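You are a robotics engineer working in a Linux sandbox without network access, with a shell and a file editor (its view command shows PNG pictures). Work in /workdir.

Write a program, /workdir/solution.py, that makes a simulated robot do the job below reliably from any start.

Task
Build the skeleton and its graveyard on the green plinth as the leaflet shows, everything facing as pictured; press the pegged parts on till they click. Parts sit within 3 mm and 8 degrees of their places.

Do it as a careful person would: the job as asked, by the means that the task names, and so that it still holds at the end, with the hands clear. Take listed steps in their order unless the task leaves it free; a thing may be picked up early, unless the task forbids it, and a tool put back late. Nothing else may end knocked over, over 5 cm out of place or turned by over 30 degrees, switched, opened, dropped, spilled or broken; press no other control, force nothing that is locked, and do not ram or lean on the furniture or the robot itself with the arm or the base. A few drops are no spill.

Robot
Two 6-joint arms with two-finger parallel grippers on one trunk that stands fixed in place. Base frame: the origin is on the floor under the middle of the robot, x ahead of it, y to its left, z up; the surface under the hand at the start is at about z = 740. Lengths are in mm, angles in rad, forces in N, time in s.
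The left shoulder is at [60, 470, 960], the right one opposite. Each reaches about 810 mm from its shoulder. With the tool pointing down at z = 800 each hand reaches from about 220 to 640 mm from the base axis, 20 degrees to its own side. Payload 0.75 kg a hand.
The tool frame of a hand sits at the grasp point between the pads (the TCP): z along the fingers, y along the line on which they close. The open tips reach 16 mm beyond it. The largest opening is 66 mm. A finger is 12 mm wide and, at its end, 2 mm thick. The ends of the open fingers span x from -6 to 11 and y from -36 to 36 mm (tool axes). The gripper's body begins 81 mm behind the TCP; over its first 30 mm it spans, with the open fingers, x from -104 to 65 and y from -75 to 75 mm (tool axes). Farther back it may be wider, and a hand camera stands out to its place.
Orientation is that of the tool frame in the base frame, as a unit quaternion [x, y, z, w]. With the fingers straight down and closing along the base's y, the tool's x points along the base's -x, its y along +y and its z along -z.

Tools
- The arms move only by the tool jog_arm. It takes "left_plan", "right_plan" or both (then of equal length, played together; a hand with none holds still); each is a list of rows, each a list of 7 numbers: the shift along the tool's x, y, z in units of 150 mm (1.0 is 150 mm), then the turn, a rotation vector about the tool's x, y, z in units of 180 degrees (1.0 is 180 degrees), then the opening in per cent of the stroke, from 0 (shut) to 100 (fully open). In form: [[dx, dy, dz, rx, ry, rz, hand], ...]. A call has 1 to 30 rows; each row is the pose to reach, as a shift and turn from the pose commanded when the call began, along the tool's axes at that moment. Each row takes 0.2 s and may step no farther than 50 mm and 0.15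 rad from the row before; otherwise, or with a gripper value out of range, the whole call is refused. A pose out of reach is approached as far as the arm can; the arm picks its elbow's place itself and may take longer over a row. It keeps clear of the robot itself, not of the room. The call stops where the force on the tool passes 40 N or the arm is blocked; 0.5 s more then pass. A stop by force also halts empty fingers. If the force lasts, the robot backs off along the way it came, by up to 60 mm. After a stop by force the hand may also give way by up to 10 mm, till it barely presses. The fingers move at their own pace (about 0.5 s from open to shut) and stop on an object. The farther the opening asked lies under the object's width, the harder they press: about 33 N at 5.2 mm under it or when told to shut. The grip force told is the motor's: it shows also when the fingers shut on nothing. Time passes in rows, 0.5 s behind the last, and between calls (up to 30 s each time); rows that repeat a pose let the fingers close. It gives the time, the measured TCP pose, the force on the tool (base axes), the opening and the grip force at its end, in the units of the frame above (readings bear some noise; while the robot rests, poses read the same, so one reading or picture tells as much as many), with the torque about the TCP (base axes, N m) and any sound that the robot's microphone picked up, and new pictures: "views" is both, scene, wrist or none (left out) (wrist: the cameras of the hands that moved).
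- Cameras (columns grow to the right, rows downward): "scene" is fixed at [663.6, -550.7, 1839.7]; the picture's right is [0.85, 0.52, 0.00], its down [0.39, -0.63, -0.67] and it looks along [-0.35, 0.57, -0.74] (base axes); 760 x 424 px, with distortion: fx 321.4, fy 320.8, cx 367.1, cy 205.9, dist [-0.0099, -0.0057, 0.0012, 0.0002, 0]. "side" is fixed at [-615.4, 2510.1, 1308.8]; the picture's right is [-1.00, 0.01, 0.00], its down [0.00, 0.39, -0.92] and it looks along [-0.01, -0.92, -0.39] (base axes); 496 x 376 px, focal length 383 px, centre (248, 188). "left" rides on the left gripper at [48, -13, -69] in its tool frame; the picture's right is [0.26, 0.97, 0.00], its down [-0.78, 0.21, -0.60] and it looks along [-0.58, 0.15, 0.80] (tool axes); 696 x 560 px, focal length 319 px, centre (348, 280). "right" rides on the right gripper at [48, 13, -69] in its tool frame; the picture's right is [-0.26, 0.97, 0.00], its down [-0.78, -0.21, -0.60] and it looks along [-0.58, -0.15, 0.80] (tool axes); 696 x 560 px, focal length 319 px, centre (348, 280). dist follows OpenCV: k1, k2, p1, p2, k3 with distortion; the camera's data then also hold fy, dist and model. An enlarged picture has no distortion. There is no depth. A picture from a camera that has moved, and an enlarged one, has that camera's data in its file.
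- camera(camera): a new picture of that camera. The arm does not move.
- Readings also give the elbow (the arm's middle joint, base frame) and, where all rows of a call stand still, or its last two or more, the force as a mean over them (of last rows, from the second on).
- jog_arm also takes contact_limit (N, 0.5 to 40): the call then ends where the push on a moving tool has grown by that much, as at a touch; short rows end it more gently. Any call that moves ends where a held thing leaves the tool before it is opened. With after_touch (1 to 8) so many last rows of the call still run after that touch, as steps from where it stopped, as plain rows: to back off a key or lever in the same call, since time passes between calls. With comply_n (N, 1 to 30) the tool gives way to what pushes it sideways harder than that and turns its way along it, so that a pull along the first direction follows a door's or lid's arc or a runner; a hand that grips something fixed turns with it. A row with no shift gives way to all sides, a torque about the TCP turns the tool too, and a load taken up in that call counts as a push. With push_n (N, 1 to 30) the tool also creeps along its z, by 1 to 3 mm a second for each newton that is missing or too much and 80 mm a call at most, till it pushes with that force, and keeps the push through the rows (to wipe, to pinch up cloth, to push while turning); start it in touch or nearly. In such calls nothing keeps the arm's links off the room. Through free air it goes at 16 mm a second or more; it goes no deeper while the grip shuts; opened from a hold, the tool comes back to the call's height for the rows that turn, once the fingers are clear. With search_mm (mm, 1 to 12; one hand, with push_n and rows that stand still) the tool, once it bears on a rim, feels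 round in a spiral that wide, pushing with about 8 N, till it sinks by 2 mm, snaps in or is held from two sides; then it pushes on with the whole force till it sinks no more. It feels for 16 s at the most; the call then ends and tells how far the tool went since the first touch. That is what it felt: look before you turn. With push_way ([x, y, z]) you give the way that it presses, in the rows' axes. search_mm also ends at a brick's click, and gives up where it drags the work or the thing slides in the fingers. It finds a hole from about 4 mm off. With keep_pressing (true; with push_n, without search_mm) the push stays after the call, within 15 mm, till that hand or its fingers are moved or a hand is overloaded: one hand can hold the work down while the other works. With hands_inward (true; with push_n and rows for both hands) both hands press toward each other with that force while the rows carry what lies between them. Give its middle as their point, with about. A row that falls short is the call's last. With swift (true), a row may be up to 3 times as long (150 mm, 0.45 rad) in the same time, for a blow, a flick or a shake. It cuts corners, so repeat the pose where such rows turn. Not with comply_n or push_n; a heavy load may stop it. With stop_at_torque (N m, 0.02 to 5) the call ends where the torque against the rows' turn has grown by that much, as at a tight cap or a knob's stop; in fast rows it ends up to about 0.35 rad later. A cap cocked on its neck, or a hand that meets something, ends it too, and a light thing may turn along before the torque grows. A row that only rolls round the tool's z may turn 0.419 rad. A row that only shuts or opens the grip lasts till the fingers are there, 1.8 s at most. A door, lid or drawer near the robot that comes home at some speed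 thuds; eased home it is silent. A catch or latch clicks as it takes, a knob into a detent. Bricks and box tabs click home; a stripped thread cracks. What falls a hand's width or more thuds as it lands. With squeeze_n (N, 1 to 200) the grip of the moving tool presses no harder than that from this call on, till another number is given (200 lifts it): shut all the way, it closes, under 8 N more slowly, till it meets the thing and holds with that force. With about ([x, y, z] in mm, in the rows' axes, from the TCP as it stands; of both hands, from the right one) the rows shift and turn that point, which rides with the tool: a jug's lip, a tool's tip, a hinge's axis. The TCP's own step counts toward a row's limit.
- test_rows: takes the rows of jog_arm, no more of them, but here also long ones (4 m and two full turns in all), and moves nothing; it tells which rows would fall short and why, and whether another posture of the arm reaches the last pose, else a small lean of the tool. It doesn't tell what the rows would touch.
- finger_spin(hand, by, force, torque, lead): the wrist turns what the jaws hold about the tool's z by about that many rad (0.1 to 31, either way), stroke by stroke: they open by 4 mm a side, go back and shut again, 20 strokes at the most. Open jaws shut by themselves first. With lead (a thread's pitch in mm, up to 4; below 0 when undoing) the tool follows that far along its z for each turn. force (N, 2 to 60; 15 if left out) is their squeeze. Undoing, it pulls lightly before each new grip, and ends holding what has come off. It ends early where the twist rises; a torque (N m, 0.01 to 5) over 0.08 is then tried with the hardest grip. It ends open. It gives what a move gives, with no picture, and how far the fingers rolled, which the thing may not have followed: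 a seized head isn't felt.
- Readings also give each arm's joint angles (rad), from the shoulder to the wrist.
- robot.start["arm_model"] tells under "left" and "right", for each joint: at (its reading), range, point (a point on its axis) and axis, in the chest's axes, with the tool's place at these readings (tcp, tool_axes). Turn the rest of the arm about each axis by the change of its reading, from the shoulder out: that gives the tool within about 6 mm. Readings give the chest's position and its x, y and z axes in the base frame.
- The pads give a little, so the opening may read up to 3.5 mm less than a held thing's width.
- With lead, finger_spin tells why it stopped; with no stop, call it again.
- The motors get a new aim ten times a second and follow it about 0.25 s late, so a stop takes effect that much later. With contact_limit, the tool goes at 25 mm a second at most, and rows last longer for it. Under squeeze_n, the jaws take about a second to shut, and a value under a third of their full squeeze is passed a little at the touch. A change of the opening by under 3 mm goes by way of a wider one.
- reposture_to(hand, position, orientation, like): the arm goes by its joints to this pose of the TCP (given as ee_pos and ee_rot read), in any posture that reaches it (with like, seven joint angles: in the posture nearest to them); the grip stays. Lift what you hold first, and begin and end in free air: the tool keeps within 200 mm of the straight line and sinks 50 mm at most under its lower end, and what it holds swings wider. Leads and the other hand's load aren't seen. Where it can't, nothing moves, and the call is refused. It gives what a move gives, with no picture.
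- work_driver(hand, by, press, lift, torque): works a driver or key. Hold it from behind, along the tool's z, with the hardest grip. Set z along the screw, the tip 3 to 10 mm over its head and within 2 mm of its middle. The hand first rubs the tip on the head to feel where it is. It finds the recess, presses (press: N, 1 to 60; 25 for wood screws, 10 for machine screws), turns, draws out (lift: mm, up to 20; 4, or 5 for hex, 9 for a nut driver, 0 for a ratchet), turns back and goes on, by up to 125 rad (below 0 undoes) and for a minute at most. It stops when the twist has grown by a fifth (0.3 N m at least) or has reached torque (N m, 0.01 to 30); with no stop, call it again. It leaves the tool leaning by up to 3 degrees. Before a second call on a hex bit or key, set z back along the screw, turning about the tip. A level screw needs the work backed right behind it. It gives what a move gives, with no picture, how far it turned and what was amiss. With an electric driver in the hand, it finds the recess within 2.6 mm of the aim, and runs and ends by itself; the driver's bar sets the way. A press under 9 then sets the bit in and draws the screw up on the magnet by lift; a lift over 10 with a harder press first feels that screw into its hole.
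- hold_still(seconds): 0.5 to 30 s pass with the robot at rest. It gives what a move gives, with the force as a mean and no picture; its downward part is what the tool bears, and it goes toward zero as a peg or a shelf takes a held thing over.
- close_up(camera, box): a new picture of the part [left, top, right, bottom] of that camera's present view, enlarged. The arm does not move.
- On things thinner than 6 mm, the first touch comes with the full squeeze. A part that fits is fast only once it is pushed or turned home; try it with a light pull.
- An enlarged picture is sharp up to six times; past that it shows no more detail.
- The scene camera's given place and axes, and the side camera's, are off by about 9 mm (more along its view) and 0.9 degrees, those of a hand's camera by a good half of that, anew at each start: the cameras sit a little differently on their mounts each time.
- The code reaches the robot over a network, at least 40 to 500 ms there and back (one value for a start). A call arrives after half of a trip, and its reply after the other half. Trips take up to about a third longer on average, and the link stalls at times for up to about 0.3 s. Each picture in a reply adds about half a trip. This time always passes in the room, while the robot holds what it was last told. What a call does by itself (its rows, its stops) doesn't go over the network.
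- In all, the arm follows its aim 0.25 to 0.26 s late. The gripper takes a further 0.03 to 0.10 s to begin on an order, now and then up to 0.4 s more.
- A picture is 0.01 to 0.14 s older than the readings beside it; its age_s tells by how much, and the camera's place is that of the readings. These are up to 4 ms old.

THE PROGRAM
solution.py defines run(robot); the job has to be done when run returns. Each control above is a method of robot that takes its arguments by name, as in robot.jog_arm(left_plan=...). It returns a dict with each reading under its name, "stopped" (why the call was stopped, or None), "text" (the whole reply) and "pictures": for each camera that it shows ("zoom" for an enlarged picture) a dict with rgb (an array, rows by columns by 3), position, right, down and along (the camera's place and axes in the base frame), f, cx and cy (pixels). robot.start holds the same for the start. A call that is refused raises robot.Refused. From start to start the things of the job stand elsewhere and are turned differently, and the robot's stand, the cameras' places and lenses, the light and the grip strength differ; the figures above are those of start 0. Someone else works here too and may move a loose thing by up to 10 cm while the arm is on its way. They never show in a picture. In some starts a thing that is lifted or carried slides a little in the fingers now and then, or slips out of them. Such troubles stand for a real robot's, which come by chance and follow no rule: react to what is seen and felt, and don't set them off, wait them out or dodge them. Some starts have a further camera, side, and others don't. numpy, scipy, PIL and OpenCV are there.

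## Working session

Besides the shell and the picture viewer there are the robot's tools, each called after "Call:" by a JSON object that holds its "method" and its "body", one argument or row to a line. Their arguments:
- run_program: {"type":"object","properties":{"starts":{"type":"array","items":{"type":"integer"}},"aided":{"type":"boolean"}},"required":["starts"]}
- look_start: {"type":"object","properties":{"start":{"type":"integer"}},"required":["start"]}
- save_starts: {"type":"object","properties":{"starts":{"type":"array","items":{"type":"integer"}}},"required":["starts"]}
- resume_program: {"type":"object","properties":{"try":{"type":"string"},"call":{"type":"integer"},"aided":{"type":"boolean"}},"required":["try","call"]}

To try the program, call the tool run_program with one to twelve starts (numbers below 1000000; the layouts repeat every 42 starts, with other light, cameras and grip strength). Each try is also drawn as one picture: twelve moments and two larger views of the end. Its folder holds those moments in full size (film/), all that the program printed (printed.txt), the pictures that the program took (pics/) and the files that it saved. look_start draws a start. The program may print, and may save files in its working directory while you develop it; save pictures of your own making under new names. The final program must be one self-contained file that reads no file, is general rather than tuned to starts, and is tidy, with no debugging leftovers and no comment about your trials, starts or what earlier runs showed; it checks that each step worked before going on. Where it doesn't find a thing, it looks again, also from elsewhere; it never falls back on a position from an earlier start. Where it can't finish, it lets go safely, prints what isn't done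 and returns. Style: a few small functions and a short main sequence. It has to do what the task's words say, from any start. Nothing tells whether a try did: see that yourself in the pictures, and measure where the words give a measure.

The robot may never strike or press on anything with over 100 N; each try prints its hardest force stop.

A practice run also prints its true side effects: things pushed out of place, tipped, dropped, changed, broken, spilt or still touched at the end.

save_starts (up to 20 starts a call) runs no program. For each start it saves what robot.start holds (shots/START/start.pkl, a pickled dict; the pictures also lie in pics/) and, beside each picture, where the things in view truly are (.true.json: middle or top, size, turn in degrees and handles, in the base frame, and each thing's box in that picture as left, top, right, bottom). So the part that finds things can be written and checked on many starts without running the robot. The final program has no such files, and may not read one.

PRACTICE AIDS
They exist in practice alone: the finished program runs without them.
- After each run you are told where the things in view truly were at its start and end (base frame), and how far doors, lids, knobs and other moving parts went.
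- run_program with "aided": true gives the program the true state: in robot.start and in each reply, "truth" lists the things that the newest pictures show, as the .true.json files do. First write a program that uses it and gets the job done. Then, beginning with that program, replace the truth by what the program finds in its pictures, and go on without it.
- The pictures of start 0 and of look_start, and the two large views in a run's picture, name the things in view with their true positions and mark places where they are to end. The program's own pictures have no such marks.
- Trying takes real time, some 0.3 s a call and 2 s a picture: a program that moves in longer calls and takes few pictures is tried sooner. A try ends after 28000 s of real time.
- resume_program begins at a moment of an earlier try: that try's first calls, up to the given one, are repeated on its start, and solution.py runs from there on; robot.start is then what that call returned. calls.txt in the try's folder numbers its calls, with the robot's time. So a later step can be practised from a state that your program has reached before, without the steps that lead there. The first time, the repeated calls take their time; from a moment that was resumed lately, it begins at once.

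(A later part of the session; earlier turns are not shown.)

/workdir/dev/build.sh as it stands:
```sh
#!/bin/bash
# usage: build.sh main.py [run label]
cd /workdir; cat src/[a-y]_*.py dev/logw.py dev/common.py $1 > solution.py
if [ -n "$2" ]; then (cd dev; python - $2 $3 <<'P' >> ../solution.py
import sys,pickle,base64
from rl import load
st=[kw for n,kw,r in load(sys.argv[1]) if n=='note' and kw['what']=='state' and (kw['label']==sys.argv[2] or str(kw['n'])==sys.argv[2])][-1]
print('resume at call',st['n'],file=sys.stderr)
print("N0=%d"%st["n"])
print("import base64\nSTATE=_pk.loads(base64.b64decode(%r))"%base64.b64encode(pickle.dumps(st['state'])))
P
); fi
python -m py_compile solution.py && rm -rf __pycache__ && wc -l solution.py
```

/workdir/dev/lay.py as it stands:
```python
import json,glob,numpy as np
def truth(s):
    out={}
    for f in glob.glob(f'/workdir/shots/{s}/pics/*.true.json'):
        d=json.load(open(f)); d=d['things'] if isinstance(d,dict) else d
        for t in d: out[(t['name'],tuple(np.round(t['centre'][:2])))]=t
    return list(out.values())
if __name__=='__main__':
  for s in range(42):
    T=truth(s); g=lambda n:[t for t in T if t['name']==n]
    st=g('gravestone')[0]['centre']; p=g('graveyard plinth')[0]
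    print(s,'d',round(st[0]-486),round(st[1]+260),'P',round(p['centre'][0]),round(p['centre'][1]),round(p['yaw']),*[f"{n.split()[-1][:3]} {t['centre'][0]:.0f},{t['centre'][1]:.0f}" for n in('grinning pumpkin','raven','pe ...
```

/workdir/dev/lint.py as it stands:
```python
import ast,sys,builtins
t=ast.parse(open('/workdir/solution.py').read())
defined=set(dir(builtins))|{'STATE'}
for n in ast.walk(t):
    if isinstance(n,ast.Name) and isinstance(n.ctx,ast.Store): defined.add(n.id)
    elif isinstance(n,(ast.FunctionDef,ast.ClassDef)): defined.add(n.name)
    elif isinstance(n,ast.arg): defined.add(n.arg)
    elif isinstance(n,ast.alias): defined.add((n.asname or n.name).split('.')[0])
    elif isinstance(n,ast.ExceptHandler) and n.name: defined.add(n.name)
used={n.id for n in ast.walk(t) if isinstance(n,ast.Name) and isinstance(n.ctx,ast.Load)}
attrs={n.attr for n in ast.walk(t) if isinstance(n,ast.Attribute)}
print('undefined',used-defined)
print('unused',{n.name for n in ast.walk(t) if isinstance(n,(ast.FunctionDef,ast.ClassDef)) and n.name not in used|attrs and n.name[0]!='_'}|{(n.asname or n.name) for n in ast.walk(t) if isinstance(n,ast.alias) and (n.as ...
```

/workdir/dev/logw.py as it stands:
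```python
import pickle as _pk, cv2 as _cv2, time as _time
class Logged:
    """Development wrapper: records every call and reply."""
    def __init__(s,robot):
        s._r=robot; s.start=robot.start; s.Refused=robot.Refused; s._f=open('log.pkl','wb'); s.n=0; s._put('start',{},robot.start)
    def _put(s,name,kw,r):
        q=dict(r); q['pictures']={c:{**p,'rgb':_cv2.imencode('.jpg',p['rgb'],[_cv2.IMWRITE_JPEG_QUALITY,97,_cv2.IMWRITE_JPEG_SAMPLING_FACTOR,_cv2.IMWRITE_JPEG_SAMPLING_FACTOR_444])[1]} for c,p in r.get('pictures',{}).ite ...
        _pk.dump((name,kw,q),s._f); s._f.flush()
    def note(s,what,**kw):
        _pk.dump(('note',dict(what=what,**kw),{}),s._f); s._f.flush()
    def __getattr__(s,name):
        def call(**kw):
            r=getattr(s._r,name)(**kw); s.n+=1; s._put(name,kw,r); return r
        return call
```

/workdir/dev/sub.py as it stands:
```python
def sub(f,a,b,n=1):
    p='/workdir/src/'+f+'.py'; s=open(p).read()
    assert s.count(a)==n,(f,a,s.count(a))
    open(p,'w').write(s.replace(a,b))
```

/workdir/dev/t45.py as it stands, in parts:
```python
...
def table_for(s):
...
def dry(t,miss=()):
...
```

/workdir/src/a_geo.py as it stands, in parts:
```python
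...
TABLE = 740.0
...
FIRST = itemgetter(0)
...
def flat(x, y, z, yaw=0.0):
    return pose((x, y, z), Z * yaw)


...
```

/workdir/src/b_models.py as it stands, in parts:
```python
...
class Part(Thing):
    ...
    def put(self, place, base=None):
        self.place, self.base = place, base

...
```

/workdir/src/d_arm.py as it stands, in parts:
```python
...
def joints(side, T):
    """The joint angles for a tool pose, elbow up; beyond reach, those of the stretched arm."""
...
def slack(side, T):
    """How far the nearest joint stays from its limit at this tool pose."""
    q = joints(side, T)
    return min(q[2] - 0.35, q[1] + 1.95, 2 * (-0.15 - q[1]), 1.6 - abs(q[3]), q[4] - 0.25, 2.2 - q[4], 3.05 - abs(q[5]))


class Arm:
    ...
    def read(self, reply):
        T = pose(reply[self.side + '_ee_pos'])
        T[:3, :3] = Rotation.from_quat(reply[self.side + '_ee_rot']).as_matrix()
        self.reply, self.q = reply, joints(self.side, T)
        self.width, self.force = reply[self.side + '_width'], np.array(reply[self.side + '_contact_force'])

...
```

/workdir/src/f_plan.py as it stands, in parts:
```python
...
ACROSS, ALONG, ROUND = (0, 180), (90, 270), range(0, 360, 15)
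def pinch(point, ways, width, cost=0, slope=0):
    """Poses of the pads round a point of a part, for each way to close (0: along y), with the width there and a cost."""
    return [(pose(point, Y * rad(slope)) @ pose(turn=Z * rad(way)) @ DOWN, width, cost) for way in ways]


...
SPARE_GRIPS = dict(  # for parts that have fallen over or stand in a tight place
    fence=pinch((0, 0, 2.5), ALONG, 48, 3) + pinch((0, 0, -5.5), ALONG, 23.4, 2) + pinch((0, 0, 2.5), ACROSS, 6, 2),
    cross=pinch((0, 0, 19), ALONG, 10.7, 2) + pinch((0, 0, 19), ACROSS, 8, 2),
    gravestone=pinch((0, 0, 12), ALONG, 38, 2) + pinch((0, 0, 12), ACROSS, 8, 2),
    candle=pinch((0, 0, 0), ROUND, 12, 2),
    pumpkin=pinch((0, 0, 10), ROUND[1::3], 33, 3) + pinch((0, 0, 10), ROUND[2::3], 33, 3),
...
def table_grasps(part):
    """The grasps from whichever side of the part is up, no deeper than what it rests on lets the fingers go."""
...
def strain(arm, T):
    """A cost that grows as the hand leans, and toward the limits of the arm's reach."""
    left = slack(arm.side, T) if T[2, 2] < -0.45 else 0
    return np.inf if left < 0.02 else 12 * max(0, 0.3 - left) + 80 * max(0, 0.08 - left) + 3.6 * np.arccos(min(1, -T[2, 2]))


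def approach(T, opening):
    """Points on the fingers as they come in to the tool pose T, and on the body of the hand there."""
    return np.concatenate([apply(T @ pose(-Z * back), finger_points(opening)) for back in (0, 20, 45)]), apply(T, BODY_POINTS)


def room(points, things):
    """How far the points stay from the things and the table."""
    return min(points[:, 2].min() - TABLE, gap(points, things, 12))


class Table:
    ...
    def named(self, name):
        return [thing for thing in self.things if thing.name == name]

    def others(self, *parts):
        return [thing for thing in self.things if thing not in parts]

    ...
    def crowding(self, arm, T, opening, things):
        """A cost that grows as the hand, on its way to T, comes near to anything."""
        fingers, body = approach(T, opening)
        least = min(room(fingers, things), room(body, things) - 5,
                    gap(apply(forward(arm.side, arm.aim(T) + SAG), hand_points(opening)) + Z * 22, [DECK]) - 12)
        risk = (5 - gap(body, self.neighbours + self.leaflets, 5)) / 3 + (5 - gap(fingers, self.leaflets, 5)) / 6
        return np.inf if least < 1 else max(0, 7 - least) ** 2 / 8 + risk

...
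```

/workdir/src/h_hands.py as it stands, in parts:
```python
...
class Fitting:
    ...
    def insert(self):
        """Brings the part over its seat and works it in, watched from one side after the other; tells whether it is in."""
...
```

View /workdir/runs/036_start31/pics/000_right.png

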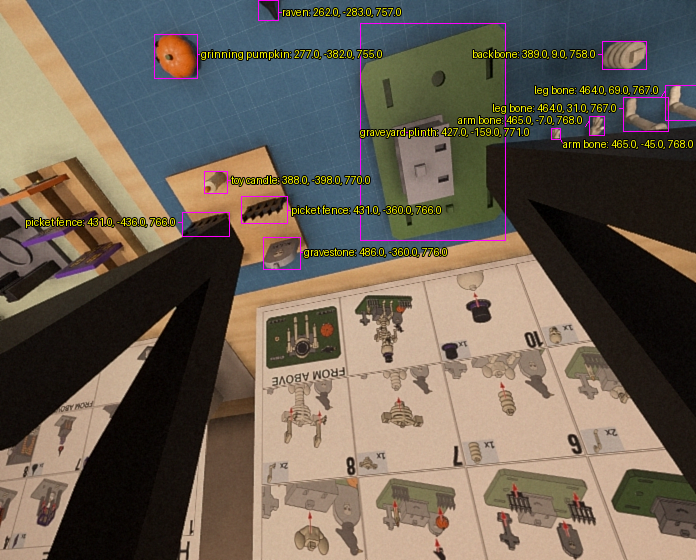

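```bash
cd /workdir/dev; python lay.py
```

```text
0 d 0 0 P 421 -101 -135 pum 220,-148 rav 233,-206 pel 472,232 bac 335,226 rib 212,63 sku 354,86
1 d 0 100 P 381 11 -88 pum 254,-100 rav 341,145 pel 499,23 bac 535,311 rib 351,309 sku 313,220
2 d 0 -50 P 427 -137 -17 pum 241,-274 rav 259,-83 pel 379,163 bac 329,102 rib 257,68 sku 251,-195
3 d 0 50 P 407 -29 -94 pum 533,-120 rav 291,-95 pel 261,50 bac 266,161 rib 360,181 sku 533,40
4 d 50 50 P 487 -53 -76 pum 599,-352 rav 351,-11 pel 328,-77 bac 475,255 rib 390,265 sku 422,119
5 d 50 150 P 518 32 1 pum 584,-135 rav 347,16 pel 356,173 bac 509,381 rib 395,333 sku 579,157
6 d 50 -50 P 451 -143 -90 pum 295,-235 rav 589,-453 pel 347,-152 bac 553,-107 rib 295,158 sku 432,39
7 d 50 0 P 518 -120 10 pum 266,-348 rav 542,7 pel 280,215 bac 600,68 rib 322,121 sku 367,-62
8 d 0 -50 P 401 -143 -90 pum 325,-415 rav 282,-234 bac 356,74 rib 272,6 sku 511,-54 hat 536,-500
9 d 0 0 P 443 -93 -25 pum 592,-378 rav 551,-272 pel 374,163 bac 539,96 rib 273,-7 sku 371,69
10 d 50 50 P 506 -23 -95 pum 289,-299 rav 423,-171 pel 396,185 bac 349,-23 rib 468,271 sku 381,75
11 d 0 0 P 442 -68 -27 pum 289,-355 pel 285,-54 bac 466,219 rib 289,203 sku 351,101 hat 529,-399
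12 d 100 50 P 512 -76 175 pum 352,-282 rav 300,-133 pel 448,172 bac 616,313 rib 454,259 sku 417,-221
13 d 0 0 P 394 -99 85 pum 546,-393 rav 213,-282 pel 244,187 bac 404,243 rib 336,100 sku 521,-44
14 d 50 0 P 457 -106 -104 pum 314,-201 rav 294,-393 pel 342,116 bac 344,168 rib 274,214 sku 405,52
15 d 0 0 P 397 -74 -92 pum 256,-49 rav 534,-73 pel 258,-121 bac 608,198 rib 272,101 sku 365,192
16 d 50 0 P 495 -104 -95 pum 340,-209 rav 359,-130 pel 286,-23 bac 541,26 rib 252,71 sku 430,94
17 d 0 0 P 404 -114 89 pum 547,-400 pel 233,121 bac 447,234 rib 270,192 sku 377,68 hat 274,-169
18 d 50 0 P 532 -88 -99 pum 344,-204 rav 286,-151 pel 374,-58 bac 590,176 rib 346,207 sku 362,113
19 d 0 0 P 405 -118 -81 pum 301,-413 rav 198,-145 pel 366,31 bac 409,201 rib 267,94 sku 539,-105
20 d 0 50 P 394 -19 -88 pum 526,-367 rav 501,-145 pel 283,47 bac 371,224 rib 228,258 sku 514,16
21 d 50 0 P 472 -108 -88 pum 281,-269 rav 308,-119 pel 307,136 bac 591,-2 rib 280,229 sku 322,28 hat 351,-169
22 d 0 0 P 376 -114 103 pum 253,-238 rav 243,-98 pel 374,57 bac 491,-87 rib 273,75 sku 386,160
23 d 0 0 P 409 -81 -85 pum 550,-344 rav 248,-333 pel 280,113 bac 270,181 rib 375,103 sku 528,-125
24 d 0 -100 P 310 -193 -1 pum 546,-511 rav 271,-34 pel 246,76 bac 366,143 rib 535,157 sku 347,42
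25 d 0 -100 P 380 -175 -82 pum 301,-363 rav 237,-246 pel 377,80 bac 286,169 rib 248,34 sku 375,-24
26 d 0 0 P 413 -110 -86 pum 355,-391 rav 280,-70 pel 271,104 bac 207,146 rib 271,251 sku 532,265
27 d 0 0 P 414 -112 172 pum 250,-320 rav 337,-385 pel 378,41 bac 330,176 rib 252,31 sku 516,239
28 d 50 -100 P 475 -214 -85 pum 310,-317 rav 306,-234 pel 405,-3 bac 240,45 rib 315,-21 sku 357,-144
29 d 0 0 P 400 -126 179 pum 280,-351 rav 334,2 pel 535,36 bac 294,197 rib 366,115 sku 398,4
30 d 0 -50 P 269 -83 96 pum 517,-463 rav 266,-368 pel 513,-182 bac 402,48 rib 325,121 sku 420,162
31 d 0 -100 P 427 -159 178 pum 277,-382 rav 262,-283 pel 537,-44 bac 389,9 rib 339,113 sku 312,-31
32 d 50 -50 P 496 -141 -22 pum 294,-432 rav 312,-283 pel 312,-106 bac 484,165 rib 307,96 sku 426,104
33 d 0 -50 P 436 -131 -144 pum 586,-417 bac 536,58 rib 327,165 sku 266,-23 hat 251,-249
34 d 0 50 P 456 -33 123 pum 282,-284 rav 300,-199 bac 551,165 rib 329,191 sku 287,102 hat 308,-16
35 d 50 150 P 339 -110 -85 pum 463,-11 rav 375,-266 pel 442,224 bac 408,379 rib 585,423 sku 590,142
36 d 50 -50 P 481 -149 1 pum 558,-471 rav 338,-6 pel 533,177 bac 492,-40 rib 307,151 sku 396,8
37 d 0 -100 P 428 -169 -81 pum 555,-423 rav 261,-400 pel 394,77 bac 285,-224 rib 327,39 sku 273,-87
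38 d 50 0 P 513 -155 0 pum 369,-396 rav 352,-123 pel 464,-7 bac 366,238 rib 495,221 sku 289,96
39 d 0 0 P 411 -73 166 pum 257,-355 rav 530,-239 pel 316,195 bac 461,232 rib 241,215 sku 336,109
40 d 0 -100 P 394 -214 -91 pum 269,-301 rav 399,-57 pel 502,-177 bac 342,108 rib 317,-72 sku 315,36
41 d 50 -50 P 443 -116 95 pum 267,-258 rav 550,-204 pel 267,-63 bac 446,41 rib 413,106 sku 269,202
```

```bash
cd /workdir/dev; cat > t47.py <<'E'
from t45 import *
t,miss=table_for(sys.argv[1]); name=sys.argv[2]
p=t.named(name)[0]
print(dry(t,miss))
things=t.others(p)
rows=[]
extra=pinch((0,0,24),ACROSS+ALONG,8,4)
SPARE_GRIPS['pelvis']+=extra
for arm in t.arms:
    for g in table_grasps(p):
        T=p.T@g.T
        s=strain(arm,T)
        f,b=approach(T,g.opening)
        if slack(arm.side,T)>-0.1: rows.append((-min(room(f,things),room(b,things)-5), s+g.cost, arm.side, g.width, np.degrees(np.arccos(-T[2,2])).round(), round(slack(arm.side,T),2), round(room(f,things),1), round(room(b,things),1), t.crowding(arm,T,g.opening,things), T[:3,2].round(2), joints(arm.side,T)))
rows.sort(key=FIRST)
for r in rows[:20]: print(*r)
E
python t47.py 31 pelvis; python - <<'E'
import sys; sys.path.insert(0,'/workdir/dev')
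from lay import truth
for t in truth(31):
    if t['name'] in('arm bone','leg bone','pelvis') or 'rack' in t['name']: print(t['name'],t['centre'],t['size'],t['yaw'])
E
```

```text
['rib>', 'sku>', 'bac>', 'pli>', 'FAIL no hand can get at the pelvis']
-1.2804370692800262 7.723513296921183 right 8 15.0 0.08 1.3 12.0 5.520925467086495 [ 0.24  0.09 -0.97] [ 0.76 -0.22  0.43 -0.11  1.12  0.43]
0.02545707606105907 5.477864722989498 right 8 20.0 0.28 -0.0 12.0 inf [ 0.32  0.12 -0.94] [ 0.77 -0.31  0.63 -0.17  0.94  0.48]
0.6543558165424201 6.682019424878724 right 8 15.0 0.16 -0.7 12.0 inf [ 0.24  0.09 -0.97] [ 0.76 -0.26  0.51 -0.11  1.08 -2.7 ]
1.217539828981387 5.570796326794897 right 8 25.0 0.43 -1.2 12.0 inf [ 0.39  0.15 -0.91] [ 0.78 -0.38  0.78 -0.25  0.78  0.56]
2.2867387199320888 5.8849555921538785 right 8 30.0 0.39 -2.3 12.0 inf [ 0.47  0.18 -0.87] [ 0.8  -0.42  0.9  -0.36  0.64  0.67]
2.456156784330801 5.256637061435917 right 8 20.0 0.33 -2.5 12.0 inf [ 0.32  0.12 -0.94] [ 0.78 -0.34  0.68 -0.17  0.91 -2.65]
3.2249164997533626 6.602187024647604 right 8 35.0 0.27 -3.2 8.9 inf [ 0.54  0.21 -0.82] [ 0.81 -0.45  1.   -0.52  0.52  0.83]
4.318045816684503 8.080011486039265 right 8 40.0 0.17 -4.3 3.1 inf [ 0.6   0.23 -0.77] [ 0.82 -0.47  1.08 -0.76  0.42  1.07]
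4.36103457698664 5.570796326794897 right 8 25.0 0.47 -4.4 12.0 inf [ 0.39  0.15 -0.91] [ 0.79 -0.39  0.82 -0.25  0.76 -2.57]
6.230851068478501 5.675147325485907 right 52 15.0 0.08 -6.2 12.0 inf [ 0.24  0.09 -0.97] [ 0.76 -0.21  0.43 -0.11  1.11  0.43]
6.354491924311333 5.884955592153874 right 8 30.0 0.37 -6.4 12.0 inf [ 0.47  0.18 -0.87] [ 0.8  -0.43  0.93 -0.37  0.62 -2.45]
6.424142397854553 9.081055977677785 right 8 45.0 0.11 -6.4 3.0 inf [ 0.66  0.25 -0.71] [ 0.83 -0.48  1.15 -1.11  0.36  1.42]
7.410593819554379 6.80557630338545 right 8 35.0 0.25 -7.4 11.1 inf [ 0.54  0.21 -0.82] [ 0.81 -0.46  1.03 -0.54  0.5  -2.28]
7.575045996039648 3.4815244214177516 right 52 20.0 0.28 -7.6 12.0 inf [ 0.32  0.12 -0.94] [ 0.77 -0.3   0.63 -0.17  0.93  0.49]
7.860376022070113 10.605370437161824 left 8 35.0 0.06 -7.9 3.5 inf [ 0.21 -0.54 -0.82] [-0.75 -0.18  0.46 -0.37  0.77 -2.48]
8.38738583800773 8.067894674498985 left 8 40.0 0.17 -8.4 -1.9 inf [ 0.23 -0.6  -0.77] [-0.73 -0.24  0.61 -0.52  0.62 -2.33]
8.38738583800773 8.227075723475814 right 8 40.0 0.16 -8.4 8.7 inf [ 0.6   0.23 -0.77] [ 0.82 -0.47  1.11 -0.8   0.41 -2.03]
8.612394262070211 4.679537345901993 right 52 15.0 0.16 -8.6 12.0 inf [ 0.24  0.09 -0.97] [ 0.76 -0.25  0.51 -0.11  1.07 -2.7 ]
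9.036634137412875 3.570796326794896 right 52 25.0 0.43 -9.0 11.8 inf [ 0.39  0.15 -0.91] [ 0.78 -0.36  0.78 -0.25  0.77  0.56]
9.501966899155775 3.256637061435917 right 52 20.0 0.33 -9.5 12.0 inf [ 0.32  0.12 -0.94] [ 0.78 -0.32  0.68 -0.17  0.9  -2.65]
leg bone [464.0, 69.0, 767.0] [64.0, 8.0, 54.0] 180.0
arm bone [465.0, -7.0, 768.0] [60.0, 8.0, 44.0] 180.0
leg bone [464.0, 31.0, 767.0] [64.0, 8.0, 54.0] 180.0
arm bone [465.0, -45.0, 768.0] [60.0, 8.0, 44.0] 180.0
pelvis [537.0, -44.0, 753.0] [53.0, 19.0, 27.0] -69.0
```

```bash
cd /workdir/dev; python - <<'E'
import re
s=open('t45.py').read()
s=s.replace("    miss=[]\n","    L=g('leg bone')+g('arm bone')\n    if len(L)>=2:\n        leg=max(g('leg bone'),key=lambda x:x['centre'][1]); \n        if len({round(x['centre'][1]) for x in g('leg bone')})==2: t.named('rack')[0].put(flat(leg['centre'][0]+31.8,leg['centre'][1]-56.5,TABLE))\n    miss=[]\n")
open('t45.py','w').write(s)
s=open('t47.py').read()
s=s.replace("SPARE_GRIPS['pelvis']+=extra","print(t.named('rack')[0].T[:3,3])")
open('t47.py','w').write(s)
E
python t47.py 31 pelvis; python t45.py 29 6
```

```text
['rib>', 'sku>', 'bac>', 'pli>', 'FAIL no hand can get at the pelvis']
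[495.8  12.5 740. ]
2.415644447471209 5.675147325485907 right 52 15.0 0.08 -2.4 12.0 inf [ 0.24  0.09 -0.97] [ 0.76 -0.21  0.43 -0.11  1.11  0.43]
3.9321689111538944 3.4815244214177516 right 52 20.0 0.28 -3.9 12.0 inf [ 0.32  0.12 -0.94] [ 0.77 -0.3   0.63 -0.17  0.93  0.49]
5.593811082893922 3.570796326794896 right 52 25.0 0.43 -5.6 10.7 inf [ 0.39  0.15 -0.91] [ 0.78 -0.36  0.78 -0.25  0.77  0.56]
6.264267305224735 4.679537345901993 right 52 15.0 0.16 -6.3 12.0 inf [ 0.24  0.09 -0.97] [ 0.76 -0.25  0.51 -0.11  1.07 -2.7 ]
7.172450369149374 9.109912408177161 left 9.5 30.0 0.07 -6.6 -2.2 inf [ 0.18 -0.47 -0.87] [-0.75 -0.19  0.43 -0.29  0.87  0.6 ]
7.387924862437444 3.8849555921538785 right 52 30.0 0.38 -7.4 7.7 inf [ 0.47  0.18 -0.87] [ 0.8  -0.41  0.9  -0.36  0.63  0.67]
7.441831750264612 3.256637061435917 right 52 20.0 0.33 -7.4 12.0 inf [ 0.32  0.12 -0.94] [ 0.78 -0.32  0.68 -0.17  0.9  -2.65]
8.468308256041894 3.5707963267948966 right 52 25.0 0.46 -8.5 12.0 inf [ 0.39  0.15 -0.91] [ 0.79 -0.38  0.82 -0.26  0.74 -2.56]
9.300855960606441 4.7258642705153875 right 52 35.0 0.26 -9.3 3.6 inf [ 0.54  0.21 -0.82] [ 0.81 -0.44  1.   -0.53  0.51  0.84]
9.354491924311333 7.956334540268445 left 9.5 30.0 0.13 -9.4 8.5 inf [ 0.18 -0.47 -0.87] [-0.74 -0.21  0.5  -0.31  0.83 -2.53]
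9.910770238646933 6.893529477993514 left 9.5 35.0 0.24 -9.9 3.3 inf [ 0.21 -0.54 -0.82] [-0.73 -0.27  0.65 -0.43  0.68 -2.4 ]
10.257543708277353 14.64163489255353 left 9.5 45.0 0.02 -4.6 -5.3 inf [ 0.25 -0.66 -0.71] [-0.74 -0.16  0.5  -0.6   0.59  0.86]
10.335024908934884 inf left 18 35.0 -0.04 -10.3 -4.5 inf [ 0.21 -0.54 -0.82] [-0.75 -0.13  0.38 -0.36  0.79  0.64]
10.389356510551067 7.84694975197578 left 9.5 45.0 0.22 -10.4 -4.9 inf [ 0.25 -0.66 -0.71] [-0.71 -0.33  0.85 -0.85  0.47 -1.98]
10.403625531740659 6.181362823539833 right 52 40.0 0.16 -10.4 -1.2 inf [ 0.6   0.23 -0.77] [ 0.82 -0.45  1.08 -0.78  0.41  1.09]
10.55330947782204 3.8849555921538745 right 52 30.0 0.36 -10.6 12.0 inf [ 0.47  0.18 -0.87] [ 0.8  -0.42  0.93 -0.38  0.61 -2.45]
10.588256230674574 6.5132741228718345 left 9.5 40.0 0.31 -10.6 -1.2 inf [ 0.23 -0.6  -0.77] [-0.72 -0.31  0.77 -0.6   0.56 -2.23]
10.92552456639504 7.202259937622062 right 52 45.0 0.1 -10.9 -1.0 inf [ 0.66  0.25 -0.71] [ 0.83 -0.46  1.17 -1.18  0.35 -1.64]
11.270115234104367 7.141617560939145 right 52 45.0 0.11 -11.3 -0.6 inf [ 0.66  0.25 -0.71] [ 0.83 -0.46  1.15 -1.13  0.36  1.45]
11.361990168908108 6.324338571320209 right 52 40.0 0.15 -11.4 1.7 inf [ 0.6   0.23 -0.77] [ 0.82 -0.46  1.1  -0.82  0.4  -2.  ]
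29 rib> sku> rav> pli> [pel 15] pel> 5
6 pli> rav> sku> [arm 12] 4
```

```bash
cd /workdir/dev; python - <<'E'
from sub import sub
sub('f_plan',"    pelvis=pinch((0, 0, 7), ACROSS, 18, 2) + pinch((18.4, 0, 21), ACROSS, 9.5, 4) + pinch((-18.4, 0, 21), ACROSS, 9.5, 4),",
"    pelvis=pinch((0, 0, 7), ACROSS, 18, 2) + [grip for x in (18.4, -18.4) for grip in\n                                              pinch((x, 0, 21), ACROSS, 9.5, 4) + pinch((x, 0, 25), (50, 130, 230, 310), 12.5, 6)],")
E
python t47.py 31 pelvis | head -8
```

```text
['rib>', 'sku>', 'bac>', 'pli>', '[pel 10]', 'pel>(w12.5)']
[495.8  12.5 740. ]
5.160307815750324 0.3141592653589788 left 18 5.0 0.63 -2.0 -0.2 inf [ 0.   -0.09 -1.  ] [-1.03 -0.59  0.98 -0.05  1.1   0.57]
5.160307815750324 0.3141592653589788 left 18 5.0 0.41 -2.0 -0.2 inf [ 0.    0.09 -1.  ] [-1.05 -0.48  0.78  0.04  1.35 -2.64]
5.160307815750324 0.3141592653589788 right 18 5.0 0.41 -2.0 -0.2 inf [ 0.   -0.09 -1.  ] [ 1.05 -0.48  0.78 -0.04  1.35  2.64]
5.160307815750324 0.3141592653589788 right 18 5.0 0.63 -2.0 -0.2 inf [ 0.    0.09 -1.  ] [ 1.03 -0.59  0.98  0.05  1.1  -0.57]
5.759834664000083 8.022517071048455 right 9.5 45.0 0.2 -1.8 -0.8 inf [-0.    0.71 -0.71] [ 0.83 -0.82  1.66  1.4   0.51  1.19]
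5.8043886747959075 8.022517071048455 left 9.5 45.0 0.2 -2.1 -0.8 inf [-0.   -0.71 -0.71] [-0.83 -0.82  1.66 -1.4   0.51 -1.19]
```

```bash
cd /workdir; cat > dev/m11a.py <<'E'
SEED = 0
PLANS = {17: 'gravestone raven pumpkin!', 19: 'gravestone! raven', 15: 'pelvis! backbone!', 9: 'fence! cross!', 22: 'leg! candle!', 14: 'pelvis backbone ribcage! skull!',
  31: 'pelvis gravestone raven!', 29: 'pelvis backbone ribcage arm!', 27: 'gravestone raven leg!', 28: 'fence! candle!', 23: 'pelvis backbone ribcage skull! hat!', 25: 'cross! pumpkin!'}
E
cat dev/m11.py dev/m11a.py > /tmp/main.py; dev/build.sh /tmp/main.py; python dev/lint.py; cp -r src old/src4
```

```text
2025 solution.py
undefined set()
unused {'run', 'restore', 'true_pose'}
```

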